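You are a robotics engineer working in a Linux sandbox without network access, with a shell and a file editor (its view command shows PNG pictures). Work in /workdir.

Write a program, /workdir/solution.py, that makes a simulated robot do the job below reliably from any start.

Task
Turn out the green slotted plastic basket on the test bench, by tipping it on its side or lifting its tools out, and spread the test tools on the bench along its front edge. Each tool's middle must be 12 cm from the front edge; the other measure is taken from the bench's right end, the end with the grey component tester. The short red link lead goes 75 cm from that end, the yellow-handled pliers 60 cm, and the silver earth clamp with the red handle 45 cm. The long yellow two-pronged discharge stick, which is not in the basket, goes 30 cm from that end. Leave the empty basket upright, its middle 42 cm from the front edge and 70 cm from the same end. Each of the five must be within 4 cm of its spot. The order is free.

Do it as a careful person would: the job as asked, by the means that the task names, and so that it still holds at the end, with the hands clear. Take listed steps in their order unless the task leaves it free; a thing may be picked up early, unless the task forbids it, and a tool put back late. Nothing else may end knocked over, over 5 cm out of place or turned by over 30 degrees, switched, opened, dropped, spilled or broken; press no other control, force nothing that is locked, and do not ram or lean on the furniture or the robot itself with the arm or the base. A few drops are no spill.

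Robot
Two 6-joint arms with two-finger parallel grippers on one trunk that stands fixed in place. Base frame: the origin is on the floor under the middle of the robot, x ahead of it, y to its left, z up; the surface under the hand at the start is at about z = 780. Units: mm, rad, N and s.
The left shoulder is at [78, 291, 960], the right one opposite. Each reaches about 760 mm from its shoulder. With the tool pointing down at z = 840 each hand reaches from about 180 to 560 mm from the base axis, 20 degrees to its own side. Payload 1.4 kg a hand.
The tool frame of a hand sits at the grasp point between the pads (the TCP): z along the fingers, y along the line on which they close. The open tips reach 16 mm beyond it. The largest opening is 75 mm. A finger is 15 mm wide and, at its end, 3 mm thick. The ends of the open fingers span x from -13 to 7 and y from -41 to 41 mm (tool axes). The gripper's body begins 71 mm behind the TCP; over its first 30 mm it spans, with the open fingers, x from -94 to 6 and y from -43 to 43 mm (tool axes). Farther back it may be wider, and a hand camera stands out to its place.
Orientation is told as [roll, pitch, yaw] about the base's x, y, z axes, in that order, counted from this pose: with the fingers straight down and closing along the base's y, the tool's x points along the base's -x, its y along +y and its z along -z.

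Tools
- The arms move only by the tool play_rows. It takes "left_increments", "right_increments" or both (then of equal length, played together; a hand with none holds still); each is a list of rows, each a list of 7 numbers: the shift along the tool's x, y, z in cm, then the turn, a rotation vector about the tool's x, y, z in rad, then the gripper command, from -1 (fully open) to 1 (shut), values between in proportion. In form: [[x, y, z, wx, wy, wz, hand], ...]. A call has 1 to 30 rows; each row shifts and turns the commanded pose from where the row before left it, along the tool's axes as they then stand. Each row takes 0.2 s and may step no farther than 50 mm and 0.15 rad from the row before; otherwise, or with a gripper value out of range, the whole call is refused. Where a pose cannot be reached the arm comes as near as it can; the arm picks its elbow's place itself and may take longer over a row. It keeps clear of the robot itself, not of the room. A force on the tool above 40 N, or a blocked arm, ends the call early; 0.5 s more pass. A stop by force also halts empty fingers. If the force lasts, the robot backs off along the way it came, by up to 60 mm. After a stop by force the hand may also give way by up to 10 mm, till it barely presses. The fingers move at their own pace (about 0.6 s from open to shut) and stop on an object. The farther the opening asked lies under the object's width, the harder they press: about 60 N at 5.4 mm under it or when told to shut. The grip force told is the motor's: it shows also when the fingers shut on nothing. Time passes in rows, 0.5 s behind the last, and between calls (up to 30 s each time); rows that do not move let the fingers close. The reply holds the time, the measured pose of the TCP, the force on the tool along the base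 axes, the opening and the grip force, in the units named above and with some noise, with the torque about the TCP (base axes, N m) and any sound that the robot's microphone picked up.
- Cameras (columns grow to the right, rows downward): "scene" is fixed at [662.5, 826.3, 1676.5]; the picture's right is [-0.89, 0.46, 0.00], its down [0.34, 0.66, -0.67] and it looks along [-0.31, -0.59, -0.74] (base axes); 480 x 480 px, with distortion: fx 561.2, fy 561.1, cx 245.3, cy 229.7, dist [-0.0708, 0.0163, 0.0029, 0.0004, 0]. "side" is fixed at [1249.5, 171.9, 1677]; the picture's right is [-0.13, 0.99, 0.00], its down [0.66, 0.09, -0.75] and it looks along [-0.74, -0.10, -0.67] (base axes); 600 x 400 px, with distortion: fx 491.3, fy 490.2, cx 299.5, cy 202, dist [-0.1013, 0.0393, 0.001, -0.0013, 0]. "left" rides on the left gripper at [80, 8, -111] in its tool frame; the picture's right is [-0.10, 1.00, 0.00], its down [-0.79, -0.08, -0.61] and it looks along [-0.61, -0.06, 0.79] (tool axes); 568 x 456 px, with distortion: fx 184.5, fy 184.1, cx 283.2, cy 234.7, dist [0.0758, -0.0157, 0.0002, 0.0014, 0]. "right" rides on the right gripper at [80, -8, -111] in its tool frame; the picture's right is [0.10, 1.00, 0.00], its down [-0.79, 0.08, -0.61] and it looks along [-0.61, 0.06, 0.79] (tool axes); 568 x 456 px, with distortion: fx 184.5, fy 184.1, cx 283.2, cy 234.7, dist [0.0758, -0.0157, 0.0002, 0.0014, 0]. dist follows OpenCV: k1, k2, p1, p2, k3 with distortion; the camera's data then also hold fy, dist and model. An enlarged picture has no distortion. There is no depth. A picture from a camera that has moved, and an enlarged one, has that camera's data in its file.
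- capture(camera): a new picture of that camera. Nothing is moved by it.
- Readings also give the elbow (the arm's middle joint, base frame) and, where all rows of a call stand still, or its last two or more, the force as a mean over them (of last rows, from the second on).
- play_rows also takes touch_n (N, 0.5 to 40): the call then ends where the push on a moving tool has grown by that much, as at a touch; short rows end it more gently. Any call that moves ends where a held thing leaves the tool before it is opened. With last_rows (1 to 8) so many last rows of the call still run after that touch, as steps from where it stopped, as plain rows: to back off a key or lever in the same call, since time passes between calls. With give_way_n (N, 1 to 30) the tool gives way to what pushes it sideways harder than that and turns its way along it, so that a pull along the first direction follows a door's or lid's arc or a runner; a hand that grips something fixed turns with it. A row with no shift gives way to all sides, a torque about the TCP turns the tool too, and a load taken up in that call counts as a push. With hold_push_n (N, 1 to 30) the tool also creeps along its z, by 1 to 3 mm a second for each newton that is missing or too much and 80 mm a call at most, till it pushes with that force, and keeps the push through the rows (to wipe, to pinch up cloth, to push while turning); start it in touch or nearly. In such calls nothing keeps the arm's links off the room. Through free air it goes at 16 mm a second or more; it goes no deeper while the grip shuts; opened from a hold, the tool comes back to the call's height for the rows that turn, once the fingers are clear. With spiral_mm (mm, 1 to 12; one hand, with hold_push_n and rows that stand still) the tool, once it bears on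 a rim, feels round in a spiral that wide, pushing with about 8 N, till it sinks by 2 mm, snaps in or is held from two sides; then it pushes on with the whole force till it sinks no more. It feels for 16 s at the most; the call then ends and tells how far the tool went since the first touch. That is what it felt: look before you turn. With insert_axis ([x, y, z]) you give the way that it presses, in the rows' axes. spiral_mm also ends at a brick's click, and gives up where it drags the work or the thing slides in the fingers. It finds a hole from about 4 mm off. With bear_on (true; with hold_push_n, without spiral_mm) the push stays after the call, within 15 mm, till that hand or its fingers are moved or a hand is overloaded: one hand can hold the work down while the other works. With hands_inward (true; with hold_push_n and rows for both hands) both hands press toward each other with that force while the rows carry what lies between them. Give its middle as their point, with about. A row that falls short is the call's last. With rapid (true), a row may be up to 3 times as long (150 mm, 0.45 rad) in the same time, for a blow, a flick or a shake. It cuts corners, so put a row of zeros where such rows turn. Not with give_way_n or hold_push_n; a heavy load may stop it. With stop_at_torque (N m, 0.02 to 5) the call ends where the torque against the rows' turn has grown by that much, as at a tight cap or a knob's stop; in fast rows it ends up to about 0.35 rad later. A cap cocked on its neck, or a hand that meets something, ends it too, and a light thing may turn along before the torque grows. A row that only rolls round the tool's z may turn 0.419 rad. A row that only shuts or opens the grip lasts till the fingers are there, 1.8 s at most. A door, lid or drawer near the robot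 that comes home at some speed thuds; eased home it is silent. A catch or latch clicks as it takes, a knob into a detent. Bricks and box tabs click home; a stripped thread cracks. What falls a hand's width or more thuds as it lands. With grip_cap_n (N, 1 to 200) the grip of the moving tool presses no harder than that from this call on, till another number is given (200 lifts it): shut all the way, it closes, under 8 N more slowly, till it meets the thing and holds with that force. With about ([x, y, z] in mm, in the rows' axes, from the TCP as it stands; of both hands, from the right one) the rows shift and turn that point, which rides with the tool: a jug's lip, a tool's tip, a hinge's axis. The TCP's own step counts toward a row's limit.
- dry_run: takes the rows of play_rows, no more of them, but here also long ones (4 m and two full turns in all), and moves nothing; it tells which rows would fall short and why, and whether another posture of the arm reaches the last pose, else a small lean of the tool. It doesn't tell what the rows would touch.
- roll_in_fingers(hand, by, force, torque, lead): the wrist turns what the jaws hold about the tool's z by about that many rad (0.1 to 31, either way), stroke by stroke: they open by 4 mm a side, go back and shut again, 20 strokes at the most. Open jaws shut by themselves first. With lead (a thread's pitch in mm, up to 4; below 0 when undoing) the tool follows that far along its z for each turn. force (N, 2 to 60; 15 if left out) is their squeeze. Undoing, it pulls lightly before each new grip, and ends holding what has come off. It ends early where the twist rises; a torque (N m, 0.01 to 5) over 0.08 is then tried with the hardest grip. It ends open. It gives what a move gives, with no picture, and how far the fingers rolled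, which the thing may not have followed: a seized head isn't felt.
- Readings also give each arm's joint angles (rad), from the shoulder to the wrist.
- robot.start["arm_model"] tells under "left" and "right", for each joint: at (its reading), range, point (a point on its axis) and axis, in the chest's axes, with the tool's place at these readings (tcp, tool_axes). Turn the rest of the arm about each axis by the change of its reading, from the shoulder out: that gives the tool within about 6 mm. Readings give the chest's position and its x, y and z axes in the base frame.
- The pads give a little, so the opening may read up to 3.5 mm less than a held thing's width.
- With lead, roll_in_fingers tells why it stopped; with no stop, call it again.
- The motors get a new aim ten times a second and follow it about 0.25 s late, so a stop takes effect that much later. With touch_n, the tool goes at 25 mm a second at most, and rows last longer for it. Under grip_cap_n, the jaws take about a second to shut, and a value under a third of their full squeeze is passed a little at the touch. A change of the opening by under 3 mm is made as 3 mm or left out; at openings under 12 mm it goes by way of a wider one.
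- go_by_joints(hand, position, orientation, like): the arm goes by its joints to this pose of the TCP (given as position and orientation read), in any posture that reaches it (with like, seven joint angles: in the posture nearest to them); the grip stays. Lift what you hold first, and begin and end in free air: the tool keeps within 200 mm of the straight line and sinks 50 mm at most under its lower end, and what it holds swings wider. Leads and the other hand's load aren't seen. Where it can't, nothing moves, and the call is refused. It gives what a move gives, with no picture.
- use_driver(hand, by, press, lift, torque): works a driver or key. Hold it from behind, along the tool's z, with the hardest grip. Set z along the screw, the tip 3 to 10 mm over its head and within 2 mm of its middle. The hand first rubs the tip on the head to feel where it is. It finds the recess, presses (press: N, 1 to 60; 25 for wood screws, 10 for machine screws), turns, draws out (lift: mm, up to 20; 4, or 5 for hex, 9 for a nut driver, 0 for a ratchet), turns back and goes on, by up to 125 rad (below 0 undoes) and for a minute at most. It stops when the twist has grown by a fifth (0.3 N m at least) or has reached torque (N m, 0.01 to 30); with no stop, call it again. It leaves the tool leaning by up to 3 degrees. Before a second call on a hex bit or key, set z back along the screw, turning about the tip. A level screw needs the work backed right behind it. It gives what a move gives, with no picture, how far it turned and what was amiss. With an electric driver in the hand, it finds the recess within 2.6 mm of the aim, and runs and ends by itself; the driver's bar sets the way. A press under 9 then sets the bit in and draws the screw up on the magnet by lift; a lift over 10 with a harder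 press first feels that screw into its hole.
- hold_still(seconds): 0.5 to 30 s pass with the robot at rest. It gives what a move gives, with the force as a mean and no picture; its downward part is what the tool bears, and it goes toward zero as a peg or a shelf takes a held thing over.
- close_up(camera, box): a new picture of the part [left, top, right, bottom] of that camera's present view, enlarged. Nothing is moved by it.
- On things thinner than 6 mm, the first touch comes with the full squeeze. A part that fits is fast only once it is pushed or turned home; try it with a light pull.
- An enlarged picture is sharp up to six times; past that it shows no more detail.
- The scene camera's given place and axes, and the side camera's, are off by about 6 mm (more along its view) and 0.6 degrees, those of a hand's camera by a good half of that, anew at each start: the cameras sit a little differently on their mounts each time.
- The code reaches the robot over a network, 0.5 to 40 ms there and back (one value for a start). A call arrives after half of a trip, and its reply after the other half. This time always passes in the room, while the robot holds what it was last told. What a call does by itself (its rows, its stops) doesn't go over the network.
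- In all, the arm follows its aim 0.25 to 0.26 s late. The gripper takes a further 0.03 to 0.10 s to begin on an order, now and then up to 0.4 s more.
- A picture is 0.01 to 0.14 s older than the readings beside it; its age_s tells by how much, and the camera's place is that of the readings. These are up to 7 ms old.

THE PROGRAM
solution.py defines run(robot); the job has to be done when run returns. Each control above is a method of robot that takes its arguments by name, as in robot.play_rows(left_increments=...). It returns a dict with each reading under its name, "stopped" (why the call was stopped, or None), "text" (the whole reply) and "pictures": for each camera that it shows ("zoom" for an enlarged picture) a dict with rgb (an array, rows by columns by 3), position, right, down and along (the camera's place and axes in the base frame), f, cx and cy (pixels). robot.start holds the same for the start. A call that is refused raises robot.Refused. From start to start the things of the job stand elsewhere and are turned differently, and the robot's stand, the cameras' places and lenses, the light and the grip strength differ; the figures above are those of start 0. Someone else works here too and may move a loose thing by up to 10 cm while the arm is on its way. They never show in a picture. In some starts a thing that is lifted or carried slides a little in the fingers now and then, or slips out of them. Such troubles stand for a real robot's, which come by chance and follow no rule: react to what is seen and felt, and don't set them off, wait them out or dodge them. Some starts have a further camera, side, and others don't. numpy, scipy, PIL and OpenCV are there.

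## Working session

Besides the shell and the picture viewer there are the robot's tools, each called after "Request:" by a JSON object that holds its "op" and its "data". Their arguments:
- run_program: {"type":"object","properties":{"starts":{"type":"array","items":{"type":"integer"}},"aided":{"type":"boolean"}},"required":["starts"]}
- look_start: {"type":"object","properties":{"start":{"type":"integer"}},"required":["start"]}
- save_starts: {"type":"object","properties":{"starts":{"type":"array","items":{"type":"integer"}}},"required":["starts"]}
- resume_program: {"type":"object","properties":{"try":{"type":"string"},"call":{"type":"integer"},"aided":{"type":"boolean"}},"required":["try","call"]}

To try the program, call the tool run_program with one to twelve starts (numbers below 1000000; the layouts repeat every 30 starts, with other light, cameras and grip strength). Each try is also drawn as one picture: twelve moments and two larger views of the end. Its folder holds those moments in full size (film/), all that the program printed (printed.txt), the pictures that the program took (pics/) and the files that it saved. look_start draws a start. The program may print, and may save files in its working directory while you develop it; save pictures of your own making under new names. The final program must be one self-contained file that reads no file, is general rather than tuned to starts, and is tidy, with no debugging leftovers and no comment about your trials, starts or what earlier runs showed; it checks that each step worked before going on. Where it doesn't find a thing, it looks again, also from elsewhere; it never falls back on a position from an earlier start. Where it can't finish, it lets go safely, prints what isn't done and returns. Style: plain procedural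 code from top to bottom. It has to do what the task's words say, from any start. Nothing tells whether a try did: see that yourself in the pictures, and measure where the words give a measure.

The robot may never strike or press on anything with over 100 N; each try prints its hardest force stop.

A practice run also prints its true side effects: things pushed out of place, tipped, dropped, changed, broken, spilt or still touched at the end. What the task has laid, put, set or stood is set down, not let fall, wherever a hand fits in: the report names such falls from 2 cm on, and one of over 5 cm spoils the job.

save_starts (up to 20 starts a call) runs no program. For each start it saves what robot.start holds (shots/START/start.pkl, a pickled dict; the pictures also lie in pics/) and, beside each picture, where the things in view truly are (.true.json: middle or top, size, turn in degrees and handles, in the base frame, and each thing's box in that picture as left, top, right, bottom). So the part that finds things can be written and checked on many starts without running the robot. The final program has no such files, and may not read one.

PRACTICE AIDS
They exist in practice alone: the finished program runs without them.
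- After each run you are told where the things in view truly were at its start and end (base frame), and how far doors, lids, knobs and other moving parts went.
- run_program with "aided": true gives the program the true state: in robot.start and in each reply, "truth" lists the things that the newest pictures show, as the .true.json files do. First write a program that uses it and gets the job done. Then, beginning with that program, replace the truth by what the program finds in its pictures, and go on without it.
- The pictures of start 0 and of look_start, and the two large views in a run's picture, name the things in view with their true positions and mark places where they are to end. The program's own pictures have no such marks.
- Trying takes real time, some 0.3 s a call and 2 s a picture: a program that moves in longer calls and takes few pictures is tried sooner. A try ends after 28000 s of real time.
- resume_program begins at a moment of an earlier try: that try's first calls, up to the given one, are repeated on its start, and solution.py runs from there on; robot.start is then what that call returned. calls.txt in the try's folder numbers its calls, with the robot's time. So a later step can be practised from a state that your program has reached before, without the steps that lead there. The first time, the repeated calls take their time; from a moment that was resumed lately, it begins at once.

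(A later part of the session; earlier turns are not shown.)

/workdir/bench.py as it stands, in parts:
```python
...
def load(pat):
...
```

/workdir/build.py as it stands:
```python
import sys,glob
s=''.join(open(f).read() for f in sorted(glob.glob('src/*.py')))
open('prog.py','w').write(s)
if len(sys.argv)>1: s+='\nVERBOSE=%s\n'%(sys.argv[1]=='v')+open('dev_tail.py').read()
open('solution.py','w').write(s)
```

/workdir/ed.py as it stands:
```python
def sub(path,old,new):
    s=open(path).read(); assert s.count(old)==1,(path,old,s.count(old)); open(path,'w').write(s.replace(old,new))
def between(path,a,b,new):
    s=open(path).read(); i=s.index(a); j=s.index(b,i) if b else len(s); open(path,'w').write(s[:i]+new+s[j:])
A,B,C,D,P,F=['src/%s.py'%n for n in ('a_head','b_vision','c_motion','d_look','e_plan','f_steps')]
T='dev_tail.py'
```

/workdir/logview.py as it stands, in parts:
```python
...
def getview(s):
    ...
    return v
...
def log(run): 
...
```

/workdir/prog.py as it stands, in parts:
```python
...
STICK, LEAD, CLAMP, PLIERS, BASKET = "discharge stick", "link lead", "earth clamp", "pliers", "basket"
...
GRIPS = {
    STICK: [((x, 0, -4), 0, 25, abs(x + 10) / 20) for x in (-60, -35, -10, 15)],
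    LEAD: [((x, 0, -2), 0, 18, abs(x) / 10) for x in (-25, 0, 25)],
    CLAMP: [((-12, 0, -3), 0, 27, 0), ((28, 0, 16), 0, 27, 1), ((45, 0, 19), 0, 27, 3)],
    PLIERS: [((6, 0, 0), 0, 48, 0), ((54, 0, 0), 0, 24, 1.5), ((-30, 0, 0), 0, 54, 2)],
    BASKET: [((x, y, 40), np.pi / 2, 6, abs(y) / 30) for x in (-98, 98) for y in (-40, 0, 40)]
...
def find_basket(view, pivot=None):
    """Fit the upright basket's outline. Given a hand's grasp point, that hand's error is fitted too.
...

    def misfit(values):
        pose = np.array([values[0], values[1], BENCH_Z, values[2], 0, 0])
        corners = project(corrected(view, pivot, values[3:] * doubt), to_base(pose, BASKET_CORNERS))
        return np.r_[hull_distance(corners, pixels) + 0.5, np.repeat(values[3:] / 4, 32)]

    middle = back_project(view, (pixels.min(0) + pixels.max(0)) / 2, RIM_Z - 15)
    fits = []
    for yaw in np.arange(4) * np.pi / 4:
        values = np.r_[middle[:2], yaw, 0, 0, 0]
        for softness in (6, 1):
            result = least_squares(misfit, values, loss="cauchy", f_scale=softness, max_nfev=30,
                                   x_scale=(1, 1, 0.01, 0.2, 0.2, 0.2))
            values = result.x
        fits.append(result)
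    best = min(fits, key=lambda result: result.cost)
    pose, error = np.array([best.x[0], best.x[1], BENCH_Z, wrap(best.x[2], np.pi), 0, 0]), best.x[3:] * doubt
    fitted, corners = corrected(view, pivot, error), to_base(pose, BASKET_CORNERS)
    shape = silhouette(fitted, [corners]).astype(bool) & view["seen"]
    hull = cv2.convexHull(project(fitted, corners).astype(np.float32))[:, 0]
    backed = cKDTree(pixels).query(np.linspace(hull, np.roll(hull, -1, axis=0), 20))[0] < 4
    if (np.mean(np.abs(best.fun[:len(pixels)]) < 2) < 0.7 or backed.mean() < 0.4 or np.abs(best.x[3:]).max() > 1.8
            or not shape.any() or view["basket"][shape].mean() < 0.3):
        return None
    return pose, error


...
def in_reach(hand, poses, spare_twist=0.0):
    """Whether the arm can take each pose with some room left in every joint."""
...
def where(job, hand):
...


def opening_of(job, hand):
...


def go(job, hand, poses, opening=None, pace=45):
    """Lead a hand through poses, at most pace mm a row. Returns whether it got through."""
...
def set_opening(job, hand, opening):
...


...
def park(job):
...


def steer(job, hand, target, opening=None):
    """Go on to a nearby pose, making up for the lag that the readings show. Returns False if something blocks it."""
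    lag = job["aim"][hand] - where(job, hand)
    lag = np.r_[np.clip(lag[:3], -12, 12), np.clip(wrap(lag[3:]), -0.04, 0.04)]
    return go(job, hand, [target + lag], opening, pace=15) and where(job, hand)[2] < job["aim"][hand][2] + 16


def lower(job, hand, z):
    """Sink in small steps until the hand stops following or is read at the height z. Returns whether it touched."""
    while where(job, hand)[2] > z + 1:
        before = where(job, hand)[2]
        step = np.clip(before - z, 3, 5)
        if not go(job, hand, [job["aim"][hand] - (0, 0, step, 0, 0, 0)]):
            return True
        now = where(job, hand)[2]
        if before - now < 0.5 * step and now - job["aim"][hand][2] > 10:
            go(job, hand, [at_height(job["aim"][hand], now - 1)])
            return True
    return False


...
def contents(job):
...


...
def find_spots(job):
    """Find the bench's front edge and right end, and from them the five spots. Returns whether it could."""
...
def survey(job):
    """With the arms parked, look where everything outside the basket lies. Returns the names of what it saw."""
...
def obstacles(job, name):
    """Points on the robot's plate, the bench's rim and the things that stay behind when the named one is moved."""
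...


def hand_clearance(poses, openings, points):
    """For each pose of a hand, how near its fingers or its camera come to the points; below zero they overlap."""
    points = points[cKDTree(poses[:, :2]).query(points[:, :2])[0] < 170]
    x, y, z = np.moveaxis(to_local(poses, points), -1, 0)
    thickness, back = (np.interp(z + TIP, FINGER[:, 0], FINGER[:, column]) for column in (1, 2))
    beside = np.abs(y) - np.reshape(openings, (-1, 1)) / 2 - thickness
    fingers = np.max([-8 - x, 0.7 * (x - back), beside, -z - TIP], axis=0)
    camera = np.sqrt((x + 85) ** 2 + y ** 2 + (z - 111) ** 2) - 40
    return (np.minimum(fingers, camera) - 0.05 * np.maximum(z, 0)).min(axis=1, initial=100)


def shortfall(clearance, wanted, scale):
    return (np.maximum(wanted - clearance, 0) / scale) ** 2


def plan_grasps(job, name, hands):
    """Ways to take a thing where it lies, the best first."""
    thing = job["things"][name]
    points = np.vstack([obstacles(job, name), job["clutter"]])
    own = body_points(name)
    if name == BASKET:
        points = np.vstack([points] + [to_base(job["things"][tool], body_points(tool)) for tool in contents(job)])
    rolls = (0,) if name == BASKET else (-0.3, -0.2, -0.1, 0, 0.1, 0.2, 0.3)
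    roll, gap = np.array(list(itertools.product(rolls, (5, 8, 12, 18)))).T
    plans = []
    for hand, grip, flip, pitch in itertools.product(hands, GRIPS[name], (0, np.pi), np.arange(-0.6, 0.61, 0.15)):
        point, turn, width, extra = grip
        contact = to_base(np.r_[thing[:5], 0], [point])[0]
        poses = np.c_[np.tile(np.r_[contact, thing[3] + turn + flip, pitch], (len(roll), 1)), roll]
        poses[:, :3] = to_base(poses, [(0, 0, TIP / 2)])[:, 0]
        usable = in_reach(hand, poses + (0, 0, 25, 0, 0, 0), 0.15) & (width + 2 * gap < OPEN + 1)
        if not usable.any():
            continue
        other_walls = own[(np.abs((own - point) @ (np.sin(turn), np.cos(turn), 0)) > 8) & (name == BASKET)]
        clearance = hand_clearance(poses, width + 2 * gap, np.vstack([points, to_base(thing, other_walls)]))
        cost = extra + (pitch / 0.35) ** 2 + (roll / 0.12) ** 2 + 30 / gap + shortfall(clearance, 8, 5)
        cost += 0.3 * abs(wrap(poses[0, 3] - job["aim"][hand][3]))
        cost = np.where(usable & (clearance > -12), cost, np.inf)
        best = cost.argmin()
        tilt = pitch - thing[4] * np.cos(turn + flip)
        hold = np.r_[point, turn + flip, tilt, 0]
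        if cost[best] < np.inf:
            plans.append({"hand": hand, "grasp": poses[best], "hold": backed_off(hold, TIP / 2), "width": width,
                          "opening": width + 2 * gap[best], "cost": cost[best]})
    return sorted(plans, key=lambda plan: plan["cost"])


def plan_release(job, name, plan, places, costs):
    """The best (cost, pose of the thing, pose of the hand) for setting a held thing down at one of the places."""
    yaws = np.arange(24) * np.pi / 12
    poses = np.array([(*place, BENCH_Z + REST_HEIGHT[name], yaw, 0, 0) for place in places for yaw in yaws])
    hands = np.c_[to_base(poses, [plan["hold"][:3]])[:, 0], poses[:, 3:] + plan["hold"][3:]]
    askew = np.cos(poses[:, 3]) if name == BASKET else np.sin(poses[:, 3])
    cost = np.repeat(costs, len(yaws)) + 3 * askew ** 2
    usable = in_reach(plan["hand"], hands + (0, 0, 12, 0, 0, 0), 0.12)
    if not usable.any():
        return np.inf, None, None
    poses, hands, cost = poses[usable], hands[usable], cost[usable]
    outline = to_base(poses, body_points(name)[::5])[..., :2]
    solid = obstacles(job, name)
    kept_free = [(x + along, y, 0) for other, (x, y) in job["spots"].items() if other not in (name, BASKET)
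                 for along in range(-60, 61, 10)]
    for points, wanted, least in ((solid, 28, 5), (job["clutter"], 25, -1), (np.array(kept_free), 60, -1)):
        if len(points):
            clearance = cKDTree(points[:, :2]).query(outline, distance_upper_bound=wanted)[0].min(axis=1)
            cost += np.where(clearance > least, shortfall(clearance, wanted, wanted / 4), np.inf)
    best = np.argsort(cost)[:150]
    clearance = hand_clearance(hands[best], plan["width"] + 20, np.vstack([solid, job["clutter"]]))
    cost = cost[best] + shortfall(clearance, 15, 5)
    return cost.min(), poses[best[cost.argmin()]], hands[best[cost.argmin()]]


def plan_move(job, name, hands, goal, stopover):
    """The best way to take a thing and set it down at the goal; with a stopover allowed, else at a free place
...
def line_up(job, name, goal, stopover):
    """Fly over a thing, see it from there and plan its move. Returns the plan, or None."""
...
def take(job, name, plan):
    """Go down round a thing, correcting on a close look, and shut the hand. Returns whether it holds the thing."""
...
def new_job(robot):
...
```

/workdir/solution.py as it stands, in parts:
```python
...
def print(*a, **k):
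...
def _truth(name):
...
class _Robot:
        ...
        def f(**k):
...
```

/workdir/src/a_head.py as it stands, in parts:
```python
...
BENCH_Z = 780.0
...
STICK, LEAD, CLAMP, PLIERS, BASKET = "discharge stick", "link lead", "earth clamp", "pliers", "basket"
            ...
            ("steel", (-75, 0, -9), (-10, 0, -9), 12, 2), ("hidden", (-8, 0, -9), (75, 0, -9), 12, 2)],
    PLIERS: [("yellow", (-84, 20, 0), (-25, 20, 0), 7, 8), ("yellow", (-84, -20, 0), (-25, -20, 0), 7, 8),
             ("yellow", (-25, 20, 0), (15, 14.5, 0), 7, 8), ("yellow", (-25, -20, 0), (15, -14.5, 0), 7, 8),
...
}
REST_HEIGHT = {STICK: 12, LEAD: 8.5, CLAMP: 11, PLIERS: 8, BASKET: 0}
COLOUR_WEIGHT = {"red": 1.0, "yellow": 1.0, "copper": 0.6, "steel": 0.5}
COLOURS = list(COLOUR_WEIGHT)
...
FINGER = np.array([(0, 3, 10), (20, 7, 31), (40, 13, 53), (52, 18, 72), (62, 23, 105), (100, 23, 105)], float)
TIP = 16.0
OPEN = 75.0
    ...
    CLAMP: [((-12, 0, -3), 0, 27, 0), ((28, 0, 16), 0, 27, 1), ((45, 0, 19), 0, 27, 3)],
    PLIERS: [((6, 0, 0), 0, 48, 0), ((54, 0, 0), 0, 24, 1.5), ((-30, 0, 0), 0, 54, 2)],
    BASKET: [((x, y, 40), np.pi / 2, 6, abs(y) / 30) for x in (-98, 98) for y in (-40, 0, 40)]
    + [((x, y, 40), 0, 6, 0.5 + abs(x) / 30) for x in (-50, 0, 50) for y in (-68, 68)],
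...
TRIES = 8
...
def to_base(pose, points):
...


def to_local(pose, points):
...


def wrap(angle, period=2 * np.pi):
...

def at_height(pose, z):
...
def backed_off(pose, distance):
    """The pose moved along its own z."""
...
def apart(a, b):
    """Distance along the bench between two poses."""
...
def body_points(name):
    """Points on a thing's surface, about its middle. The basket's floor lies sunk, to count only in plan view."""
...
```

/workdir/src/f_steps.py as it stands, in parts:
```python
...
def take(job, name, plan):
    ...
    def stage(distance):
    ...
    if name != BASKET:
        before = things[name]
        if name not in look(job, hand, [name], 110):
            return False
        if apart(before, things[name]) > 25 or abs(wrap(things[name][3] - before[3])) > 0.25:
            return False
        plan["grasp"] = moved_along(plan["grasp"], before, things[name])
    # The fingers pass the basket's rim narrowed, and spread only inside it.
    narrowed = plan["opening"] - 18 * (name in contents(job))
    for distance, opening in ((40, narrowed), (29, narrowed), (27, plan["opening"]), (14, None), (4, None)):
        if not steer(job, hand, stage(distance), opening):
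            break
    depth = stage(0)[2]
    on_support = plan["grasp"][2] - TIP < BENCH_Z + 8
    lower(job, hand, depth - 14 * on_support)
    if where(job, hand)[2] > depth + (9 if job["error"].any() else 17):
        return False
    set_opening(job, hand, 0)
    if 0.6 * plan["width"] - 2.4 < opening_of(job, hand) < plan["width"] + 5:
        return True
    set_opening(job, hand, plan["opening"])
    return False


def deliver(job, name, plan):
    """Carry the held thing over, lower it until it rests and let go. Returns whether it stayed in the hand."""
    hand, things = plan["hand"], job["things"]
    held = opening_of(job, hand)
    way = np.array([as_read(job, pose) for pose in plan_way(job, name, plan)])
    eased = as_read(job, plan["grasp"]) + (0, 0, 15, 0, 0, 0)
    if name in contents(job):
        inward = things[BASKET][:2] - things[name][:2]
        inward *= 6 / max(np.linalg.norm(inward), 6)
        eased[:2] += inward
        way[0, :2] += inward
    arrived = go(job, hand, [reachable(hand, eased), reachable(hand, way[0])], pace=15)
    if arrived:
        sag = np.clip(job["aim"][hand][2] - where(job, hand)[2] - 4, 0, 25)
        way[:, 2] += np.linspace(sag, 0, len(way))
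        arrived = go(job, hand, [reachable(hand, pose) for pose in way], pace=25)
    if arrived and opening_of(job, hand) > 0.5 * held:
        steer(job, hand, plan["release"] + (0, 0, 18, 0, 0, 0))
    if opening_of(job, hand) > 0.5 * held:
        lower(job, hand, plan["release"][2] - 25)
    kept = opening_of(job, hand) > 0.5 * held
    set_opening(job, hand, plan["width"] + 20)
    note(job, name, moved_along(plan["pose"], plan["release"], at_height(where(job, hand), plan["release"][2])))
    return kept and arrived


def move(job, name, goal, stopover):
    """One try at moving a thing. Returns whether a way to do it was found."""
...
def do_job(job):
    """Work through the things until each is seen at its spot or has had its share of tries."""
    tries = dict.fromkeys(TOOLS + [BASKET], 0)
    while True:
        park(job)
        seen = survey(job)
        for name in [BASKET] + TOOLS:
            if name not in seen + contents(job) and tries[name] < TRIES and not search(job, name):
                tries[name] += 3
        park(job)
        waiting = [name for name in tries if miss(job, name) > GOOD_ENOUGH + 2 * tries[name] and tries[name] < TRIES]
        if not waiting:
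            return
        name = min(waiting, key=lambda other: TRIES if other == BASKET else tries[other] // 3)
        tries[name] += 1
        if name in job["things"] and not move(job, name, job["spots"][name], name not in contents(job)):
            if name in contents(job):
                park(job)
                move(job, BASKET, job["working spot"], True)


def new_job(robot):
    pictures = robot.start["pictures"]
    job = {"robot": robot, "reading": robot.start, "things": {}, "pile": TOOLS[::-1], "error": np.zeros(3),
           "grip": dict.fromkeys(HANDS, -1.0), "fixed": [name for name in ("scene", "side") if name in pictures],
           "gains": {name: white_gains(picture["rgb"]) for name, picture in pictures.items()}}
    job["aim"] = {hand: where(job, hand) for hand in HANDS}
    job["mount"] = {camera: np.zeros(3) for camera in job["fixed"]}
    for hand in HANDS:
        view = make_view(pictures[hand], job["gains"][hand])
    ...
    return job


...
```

View /workdir/v/a.png

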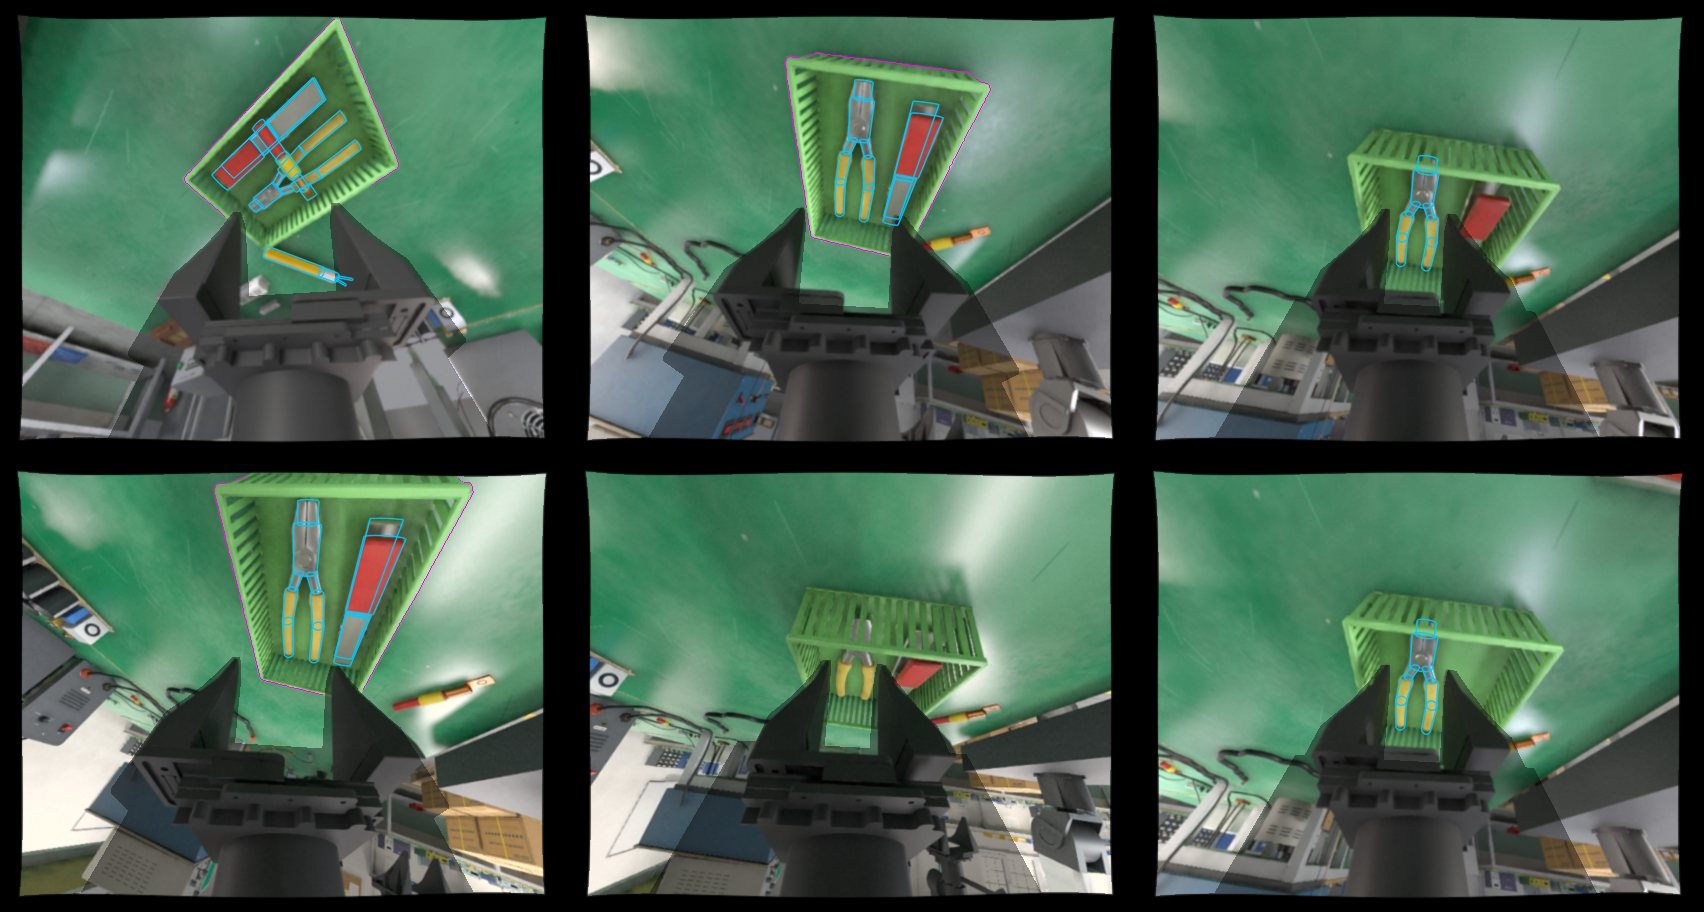

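```bash
cd /workdir && python3 build.py v && cat > exp_tail.py <<'EOF'

def _run(robot):
    pics = {c: robot.capture(camera=c)["pictures"][c] for c in ("scene", "left", "right")}
    robot.start = dict(robot.start, pictures=pics)
    job = new_job(robot)
    find_spots(job); survey(job)
    for grip in [((54, 0, 0), 0, 24, 0), ((6, 0, 0), 0, 47, 0), ((-30, 0, 0), 0, 55, 0), ((-25, 20, 0), 0, 14, 0), ((-8, 18, 0), 0, 14, 0)]:
        GRIPS[PLIERS] = [grip]
        plan = line_up(job, PLIERS, job["spots"][PLIERS], False)
        if grip[2] == 14: plan["opening"] = 30
        if not (plan and take(job, PLIERS, plan)):
            builtins.print(grip, "no"); continue
        hand = plan["hand"]; z = where(job, hand)[2]; out = [grip[0], "rel yaw %.0f" % np.degrees(plan["hold"][3]), opening_of(job, hand), job["reading"][hand + "_grasp_force"], "\n   "]
        base = job["aim"][hand].copy()
        go(job, hand, [base + (0, 0, 45, 0, 0, 0)], pace=15)
        for cap in (200, 30, 18, 10, 6, 3):
            job["reading"] = robot.play_rows(**{hand + "_increments": [[0, 0, 0, 0, 0, 0, 1]] * 6 + [[0, 0, -1.5, 0, 0, 0, 1], [0, 0, 1.5, 0, 0, 0, 1]] * 2 + [[0, 0, 0, 0, 0, 0, 1]] * 2}, grip_cap_n=cap)
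            robot.capture(camera=hand); t = _truth(PLIERS); out.append("%s N: z %d tilt %d;" % (job["reading"][hand + "_grasp_force"], t[0][2], t[2]))
            if t[2] > 9 or job["reading"]["stopped"]: break
        if job["reading"]["stopped"]: job["aim"][hand] = where(job, hand)
        steer(job, hand, base + (0, 0, 20, 0, 0, 0)); lower(job, hand, 770)
        set_opening(job, hand, plan["width"] + 20)
        robot.play_rows(**{hand + "_increments": [[0, 0, 0, 0, 0, 0, job["grip"][hand]]]}, grip_cap_n=200)
        builtins.print(*out)
    park(job)
EOF
cat exp_tail.py >> solution.py; python3 -c "import solution"; cat > t17.py <<'EOF'
from logview import *
import prog,inspect
src=inspect.getsource(prog.find_basket).replace("    if (np.mean(np.abs(best.fun","    print([(round(f.cost,1),np.round(f.x,2)) for f in fits],np.mean(np.abs(best.fun[:len(pixels)]) < 2),backed.mean(),view['basket'][shape].mean())\n    if (np.mean(np.abs(best.fun")
exec(src,prog.__dict__)
for e in pickle.load(open('runs/008_start16/log.pkl','rb')):
    if e[0]=='basket' and e[1] in (6,8,10,80): prog.find_basket(getview(e[5]),*e[2])
EOF
python3 t17.py
```

```text
[(np.float64(218.1), array([ 2.9403e+02,  1.2356e+02, -2.5000e-01, -6.8000e-01,  1.9180e+01,
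       -1.3850e+01])), (np.float64(176.2), array([300.39,  77.27,   1.46,  -2.43,  11.57,  -4.65])), (np.float64(206.7), array([463.86,  65.1 ,   1.6 ,  22.03,  24.59,  37.13])), (np.float64(197.8), array([398.32,  95.62,   2.9 ,  -0.66,  18.87, -13.72]))] 0.7823834196891192 0.5375 0.6536654742921174
[(np.float64(214.4), array([ 2.9561e+02,  1.2423e+02, -2.6000e-01, -5.3000e-01,  1.9490e+01,
       -1.3920e+01])), (np.float64(171.1), array([301.12,  77.01,   1.46,  -2.45,  11.48,  -4.58])), (np.float64(206.1), array([465.43,  64.98,   1.6 ,  22.14,  24.52,  36.83])), (np.float64(193.2), array([399.15,  95.39,   2.9 ,  -0.65,  18.89, -13.75]))] 0.7789473684210526 0.525 0.6574792960662525
[(np.float64(165.7), array([ 3.6356e+02,  1.2060e+02,  4.0000e-02,  3.9000e-01,  3.2000e-01,
       -4.8000e+00])), (np.float64(26.0), array([ 4.1501e+02,  9.3750e+01,  1.6100e+00,  1.1000e-01,  3.5000e-01,
       -1.8000e-01])), (np.float64(26.0), array([ 4.1501e+02,  9.3750e+01,  1.6100e+00,  1.1000e-01,  3.5000e-01,
       -1.8000e-01])), (np.float64(26.0), array([ 4.1501e+02,  9.3750e+01,  1.6100e+00,  1.1000e-01,  3.5000e-01,
       -1.8000e-01]))] 0.9916666666666667 0.6875 0.5888120412327424
[(np.float64(173.4), array([326.29, 205.5 ,   0.4 , -34.61,  -2.67,  30.4 ])), (np.float64(249.2), array([ 3.0517e+02,  7.3250e+01, -3.0000e-02, -2.3400e+00,  1.1900e+01,
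       -4.3300e+00])), (np.float64(38.0), array([ 4.1492e+02,  1.1352e+02,  1.6000e+00, -7.1000e-01,  5.0000e-02,
        4.1000e-01])), (np.float64(38.0), array([ 4.1492e+02,  1.1352e+02,  1.6000e+00, -7.1000e-01,  5.0000e-02,
        4.1000e-01]))] 0.9628378378378378 0.95625 0.732242893699426
```

Request:
{"op": "resume_program", "data": {"try": "006_start0", "call": 174, "aided": true}}

```text
start 0: the program ran to its end; ended at 470 s after 194 calls; force stops 0; side effects: none; picture: runs/009_start0/film.png
truly, at the start (base frame, mm): link lead middle [503.0, 119.0, 814.0], turned -2.0 degrees; test bench front strip top [330.0, 60.0, 780.0], turned -90.0 degrees; pliers middle [512.0, 117.0, 791.0], turned -90.0 degrees; earth clamp middle [460.0, 118.0, 794.0], turned -90.0 degrees; discharge stick middle [466.0, -221.0, 792.0], turned -94.0 degrees; mesh basket middle [500.0, 118.0, 810.0], turned -90.0 degrees; test bench top [620.0, 0.0, 780.0], turned -90.0 degrees; earth clamp jaw middle [460.0, 118.0, 809.0], turned to -0.0 degrees (shut 0.0, open 17.0); fuse middle [590.0, -102.0, 787.0], turned -80.0 degrees; fuse middle [585.0, -182.0, 787.0], turned -98.0 degrees; relay middle [600.0, -282.0, 791.0], turned -90.0 degrees
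truly, at the end (base frame, mm): link lead middle [328.0, 248.0, 788.0], turned 36.0 degrees; test bench front strip top [330.0, 60.0, 780.0], turned -90.0 degrees; pliers middle [332.0, 95.0, 788.0], turned -161.0 degrees; earth clamp middle [328.0, -48.0, 791.0], turned 4.0 degrees; discharge stick middle [323.0, -208.0, 792.0], turned -1.0 degrees; mesh basket middle [638.0, 187.0, 810.0], turned -86.0 degrees; test bench top [620.0, 0.0, 780.0], turned -90.0 degrees; terminal block middle [290.0, 650.0, 792.0], turned -65.0 degrees; test probe middle [304.0, 824.0, 787.0], turned -85.0 degrees; test probe middle [364.0, 824.0, 787.0], turned -85.0 degrees; scope probe middle [468.0, 745.0, 787.0], turned -82.0 degrees
truly, parts that move: earth clamp jaw turns from 0 (shut) to 17 (open) degrees: -0 at the start, -0 to -0 on the way, -0 at the end
(54, 0, 0) rel yaw 180 23.1 60.2 
    60.2 N: z 829 tilt 1; 29.6 N: z 823 tilt 8; 18.5 N: z 814 tilt 17;
(6, 0, 0) rel yaw 180 47.9 59.1 
    59.3 N: z 828 tilt 1; 31.1 N: z 829 tilt 1; 19.1 N: z 830 tilt 1; 12.7 N: z 829 tilt 1; 7.7 N: z 829 tilt 1; 7.1 N: z 829 tilt 1;
(-30, 0, 0) rel yaw 180 53.7 59.8 
    60.2 N: z 826 tilt 1; 31.2 N: z 826 tilt 1; 19.4 N: z 828 tilt 0; 10.9 N: z 813 tilt 19;
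(-25, 20, 0) rel yaw 180 13.3 59.5 
    60.1 N: z 825 tilt 1; 31.5 N: z 825 tilt 1; 19.3 N: z 826 tilt 1; 12.1 N: z 825 tilt 1; 7.3 N: z 826 tilt 1; 6.3 N: z 826 tilt 1;
(-8, 18, 0) rel yaw 180 14.6 60.5 
    60.0 N: z 826 tilt 1; 31.2 N: z 825 tilt 1; 18.4 N: z 826 tilt 1; 13.1 N: z 827 tilt 1; 8.1 N: z 826 tilt 2; 7.5 N: z 828 tilt 2;
```

```bash
cd /workdir && cat > e1.py <<'EOF'
from ed import *
between(A,'    PLIERS: [("yellow"','}\nREST_HEIGHT','''    PLIERS: [("yellow", (-84, 28, 0), (-25, 28, 0), 7, 8), ("yellow", (-84, -12, 0), (-25, -12, 0), 7, 8),
             ("yellow", (-25, 28, 0), (15, 22.5, 0), 7, 8), ("yellow", (-25, -12, 0), (15, -6.5, 0), 7, 8),
             ("steel", (17, 21, 0), (34, 14, 0), 4.5, 4), ("steel", (17, -5, 0), (34, 2, 0), 4.5, 4),
             ("steel", (34, 8, 0), (72, 8, 0), 12, 5.5), ("steel", (72, 8, 0), (86, 8, 0), 8.5, 4)],
''')
between(A,'    PLIERS: [((6,','    BASKET: [((x','''    PLIERS: [((0, 8, 0), 0, 49, 0), ((-28, 28, 0), 0, 14, 0), ((-28, -12, 0), 0, 14, 0)],
''')
sub(B,'''    for yaw in np.arange(4) * np.pi / 4:
        values = np.r_[middle[:2], yaw, 0, 0, 0]
        for softness in (6, 1):
            result = least_squares(misfit, values, loss="cauchy", f_scale=softness, max_nfev=30,
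                                   x_scale=(1, 1, 0.01, 0.2, 0.2, 0.2))
''','''    for yaw in np.arange(6) * np.pi / 6:
        values = np.r_[middle[:2], yaw, 0, 0, 0]
        for softness, limit in ((8, 0.5), (1, 2.0)):
            limits = np.r_[np.full(3, np.inf), np.full(3, limit)]
            result = least_squares(misfit, values, bounds=(-limits, limits), loss="cauchy", f_scale=softness,
                                   max_nfev=30, x_scale=(1, 1, 0.01, 0.2, 0.2, 0.2))
''')
sub(C,'''    return go(job, hand, [target + lag], opening, pace=15) and where(job, hand)[2] < job["aim"][hand][2] + 16''',
'''    return go(job, hand, [target + lag], opening, pace=15) and resistance(job, hand) < 26''')
sub(C,'''def steer(''','''def resistance(job, hand):
    """How much holds a hand up: the millimetres that it stays over its aim plus the newtons that it feels."""
    return where(job, hand)[2] - job["aim"][hand][2] + job["reading"][hand + "_force"][2]


def steer(''')
sub(C,'''        if before - now < 0.5 * step and now - job["aim"][hand][2] > 10:
            go(job, hand, [at_height(job["aim"][hand], now - 1)])
''','''        if before - now < 0.5 * step and resistance(job, hand) > 19:
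            go(job, hand, [at_height(job["aim"][hand], 0.6 * now + 0.4 * job["aim"][hand][2])])
''')
between(P,'def hand_clearance','def shortfall','''def hand_clearance(poses, openings, points, straddled=False):
    """For each pose of a hand, how near its fingers or its camera come to the points; below zero they overlap.

    Only points that are to be straddled may lie between the fingers.
    """
    points = points[cKDTree(poses[:, :2]).query(points[:, :2])[0] < 170]
    x, y, z = np.moveaxis(to_local(poses, points), -1, 0)
    thickness, back = (np.interp(z + TIP, FINGER[:, 0], FINGER[:, column]) for column in (1, 2))
    outward = np.abs(y) - np.reshape(openings, (-1, 1)) / 2
    beside = np.maximum(outward - thickness, -outward) if straddled else outward - thickness
    fingers = np.max([-8 - x, 0.7 * (x - back), beside, -z - TIP], axis=0)
    camera = np.sqrt((x + 85) ** 2 + y ** 2 + (z - 111) ** 2) - 40
    return (np.minimum(fingers, camera) - 0.05 * np.maximum(z, 0)).min(axis=1, initial=100)


''')
between(P,'def plan_grasps','def plan_release','''def plan_grasps(job, name, hands):
    """Ways to take a thing where it lies, the best first. Ways that have failed before come later."""
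    thing = job["things"][name]
    points = np.vstack([obstacles(job, name), job["clutter"]])
    own = to_base(thing, body_points(name))
    if name == BASKET:
        points = np.vstack([points] + [to_base(job["things"][tool], body_points(tool)) for tool in contents(job)])
    floor = BENCH_Z + 3 * (name in contents(job))
    rolls = (0,) if name == BASKET else (-0.3, -0.2, -0.1, 0, 0.1, 0.2, 0.3)
    roll, gap = np.array(list(itertools.product(rolls, (5, 8, 12, 18)))).T
    plans = []
    for hand, grip, flip, pitch in itertools.product(hands, GRIPS[name], (0, np.pi), np.arange(-0.6, 0.61, 0.15)):
        point, turn, width, extra = grip
        opening = width + 2 * gap
        contact = to_base(np.r_[thing[:5], 0], [point])[0]
        poses = np.c_[np.tile(np.r_[contact, thing[3] + turn + flip, pitch], (len(roll), 1)), roll]
        poses[:, :3] = to_base(poses, [(0, 0, TIP / 2)])[:, 0]
        # A leaning hand meets the floor with one corner first, and then bites less deep.
        corner = to_base(poses, [(0, 0, -TIP)])[:, 0, 2] - (opening / 2 + 3) * np.abs(roll) - 8 * abs(pitch)
        rise = np.maximum(floor - corner, 0)
        poses[:, 2] += rise
        usable = in_reach(hand, poses + (0, 0, 25, 0, 0, 0), 0.15) & (opening < OPEN + 1)
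        if not usable.any():
            continue
        clearance = np.minimum(hand_clearance(poses, opening, points), hand_clearance(poses, opening, own, True))
        way = (name, hand, point, flip)
        cost = (extra + (pitch / 0.35) ** 2 + (roll / 0.12) ** 2 + (rise / 4) ** 2 + 30 / gap
                + shortfall(clearance, 8, 5) + 0.3 * abs(wrap(poses[0, 3] - job["aim"][hand][3]))
                + 2.5 * job["failures"].count(way))
        cost = np.where(usable & (clearance > -12), cost, np.inf)
        best = cost.argmin()
        hold = backed_off(np.r_[point, turn + flip, pitch - thing[4] * np.cos(turn + flip), 0], TIP / 2)
        if cost[best] < np.inf:
            plans.append({"hand": hand, "way": way, "grasp": poses[best], "hold": hold + (0, 0, rise[best], 0, 0, 0),
                          "width": width, "opening": opening[best], "cost": cost[best]})
    return sorted(plans, key=lambda plan: plan["cost"])


''')
sub(F,'''    narrowed = plan["opening"] - 18 * (name in contents(job))
''','''    narrowed = max(plan["opening"] - 18 * (name in contents(job)), 16)
''')
sub(F,'''        if not steer(job, hand, stage(distance), opening):
            break
''','''        if not steer(job, hand, stage(distance), opening) and distance > 4:
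            return False
''')
sub(F,'''    on_support = plan["grasp"][2] - TIP < BENCH_Z + 8
''','''    on_support = plan["grasp"][2] - TIP < BENCH_Z + 14
''')
sub(F,'depth + (9 if job["error"].any() else 17):','depth + 13:')
sub(F,'''        deliver(job, name, plan)
''','''        deliver(job, name, plan)
    elif plan:
        job["failures"].append(plan["way"])
''')
sub(F,'''"error": np.zeros(3),
''','''"error": np.zeros(3),
           "failures": [],
''')
sub(F,'''        if name in job["things"] and not move(job, name, job["spots"][name], name not in contents(job)):
            if name in contents(job):
                park(job)
                move(job, BASKET, job["working spot"], True)
''','''        if name in job["things"]:
            planned = move(job, name, job["spots"][name], name not in contents(job))
            if name in contents(job) and (not planned or tries[name] == TRIES // 2):
                park(job)
                move(job, BASKET, job["working spot"], True)
''')
EOF
python3 e1.py && python3 build.py v && cat > t18.py <<'EOF'
from logview import *
import glob,time,re
np.set_printoptions(precision=2,suppress=True,linewidth=200)
P=lambda p:"(%.0f %.0f %.0f|%.0f %.0f %.0f)"%(*p[:3],*np.degrees(wrap(p[3:])))
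for f in sorted(glob.glob('runs/008*/log.pkl')):
    L=pickle.load(open(f,'rb')); done=set(); print(f)
    for e in L:
        if e[0]=='plan' and e[1] not in done:
            done.add(e[1]); job=e[2]; job['failures']=[]
            if PLIERS in job['things']: job['things'][PLIERS][:3]=to_base(job['things'][PLIERS],[(0,-8,0)])[0]
            t=time.time(); r=plan_move(job,e[1],*e[3])
            print('  ',e[1][-6:],r and (r['hand'],r['way'][2],P(r['grasp']),int(r['opening']),'%.1f %.1f'%(r['cost'],r['total']),P(r['release'])),'%.1fs'%(time.time()-t))
    n=bad=0
    for e in L:
        if e[0]=='basket' and e[2]:
            r=find_basket(getview(e[5]),*e[2]); n+=1
            if not r or not e[3] or apart(r[0],e[3][0])>2: print('   basket',e[1],r,e[3],e[4])
EOF
python3 t18.py
```

```text
runs/008_start1/log.pkl
    stick ('right', (15, 0, -4), '(500 43 798|-4 -26 0)', 61, '5.8 5.8', '(361 -187 799|0 -26 0)') 0.5s
   k lead ('left', (0, 0, -2), '(554 264 820|-2 -9 0)', 54, '3.1 3.1', '(374 263 794|0 -20 0)') 0.4s
   pliers ('left', (-28, -12, 0), '(552 289 800|91 -9 0)', 30, '4.4 4.5', '(404 125 797|0 -9 0)') 0.8s
    clamp ('left', (28, 0, 16), '(511 235 818|90 0 6)', 37, '11.0 11.0', '(351 -37 815|0 0 0)') 0.7s
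   basket ('left', (-98, 0, 40), '(547 360 827|-0 -26 0)', 42, '3.7 4.5', '(625 292 827|30 -26 0)') 1.2s
runs/008_start14/log.pkl
    stick ('right', (15, 0, -4), '(594 -196 799|-91 0 6)', 61, '4.9 4.9', '(327 -206 800|0 0 0)') 0.6s
   k lead ('left', (0, 0, -2), '(544 153 819|-3 -17 0)', 54, '4.3 6.5', '(307 247 794|-60 -29 0)') 0.4s
   pliers ('left', (-28, -12, 0), '(544 178 800|92 -9 0)', 30, '4.5 4.5', '(336 106 797|0 -9 0)') 0.6s
    clamp ('left', (28, 0, 16), '(504 124 818|91 0 6)', 37, '10.7 10.7', '(283 -56 815|0 0 0)') 0.6s
   basket ('left', (0, -68, 40), '(475 152 828|90 0 0)', 42, '2.2 2.2', '(541 194 828|90 0 0)') 0.6s
runs/008_start15/log.pkl
    stick ('right', (15, 0, -4), '(488 -42 797|-18 -9 0)', 61, '3.7 4.0', '(297 -202 798|15 -9 0)') 0.6s
   k lead ('left', (0, 0, -2), '(552 150 819|-4 -17 0)', 54, '4.2 6.4', '(313 249 794|45 -29 0)') 0.4s
   pliers ('left', (-28, -12, 0), '(551 175 800|91 -9 0)', 30, '4.5 4.5', '(341 114 797|0 -9 0)') 0.7s
    clamp ('left', (28, 0, 16), '(512 122 818|90 0 6)', 37, '10.8 10.8', '(285 -48 815|0 0 0)') 0.7s
   basket ('left', (0, 68, 40), '(481 151 828|89 0 0)', 42, '2.2 2.2', '(547 202 828|90 0 0)') 0.6s
runs/008_start16/log.pkl
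    stick ('right', (-10, 0, -4), '(593 -2 798|24 -34 0)', 61, '6.3 9.1', '(272 -264 799|75 -34 0)') 0.4s
   k lead ('left', (0, 0, -2), '(413 99 820|-1 0 0)', 54, '2.4 3.9', '(274 201 794|-135 -11 0)') 0.7s
   pliers ('left', (-28, -12, 0), '(414 123 800|-89 -9 0)', 30, '5.4 8.4', '(255 75 797|-75 -9 0)') 1.3s
    clamp ('left', (28, 0, 16), '(376 65 818|-89 0 -11)', 43, '11.0 11.0', '(303 -100 815|0 0 0)') 0.8s
   basket ('left', (-98, 0, 40), '(410 189 828|2 -9 0)', 42, '2.2 2.4', '(547 244 828|15 -9 0)') 1.1s
   basket 6 (array([407.84,  95.13, 780.  ,  -1.53,   0.  ,   0.  ]), array([ 0.01,  0.03, -0.58])) None ([413.0, 100.0, 810.0], -90.0, 0)
   basket 8 (array([407.68,  95.04, 780.  ,  -1.54,   0.  ,   0.  ]), array([ 0.01,  0.03, -0.56])) None ([413.0, 100.0, 810.0], -90.0, 0)
runs/008_start5/log.pkl
    stick ('right', (-10, 0, -4), '(417 -198 796|-93 0 0)', 61, '1.8 3.3', '(259 -207 797|45 0 0)') 1.4s
   k lead ('left', (0, 0, -2), '(452 128 820|-3 0 0)', 54, '2.5 4.7', '(270 251 794|-120 -11 0)') 0.6s
   pliers ('left', (-28, -12, 0), '(450 153 802|90 -9 6)', 38, '5.1 5.6', '(295 112 799|0 -9 0)') 1.0s
    clamp ('left', (28, 0, 16), '(410 99 818|-91 0 -11)', 43, '11.0 11.0', '(295 -50 815|0 0 0)') 0.7s
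   basket ('left', (98, 0, 40), '(354 183 828|7 -9 0)', 42, '2.2 2.4', '(543 294 828|15 -9 0)') 1.2s
runs/008_start7/log.pkl
    stick ('right', (-10, 0, -4), '(448 -77 796|33 0 0)', 61, '2.3 2.3', '(332 -255 797|0 0 0)') 0.8s
   k lead ('left', (0, 0, -2), '(502 221 820|-3 0 0)', 54, '2.5 2.5', '(320 195 794|0 -11 0)') 0.4s
   pliers ('left', (-28, -12, 0), '(500 245 800|91 -9 0)', 30, '4.8 4.8', '(349 57 797|0 -9 0)') 0.8s
    clamp ('left', (28, 0, 16), '(461 191 818|91 -9 11)', 43, '10.2 10.2', '(293 -105 815|0 -9 0)') 0.7s
   basket ('left', (0, -68, 40), '(432 221 828|90 0 0)', 42, '2.2 3.0', '(554 150 828|90 0 0)') 1.1s
```

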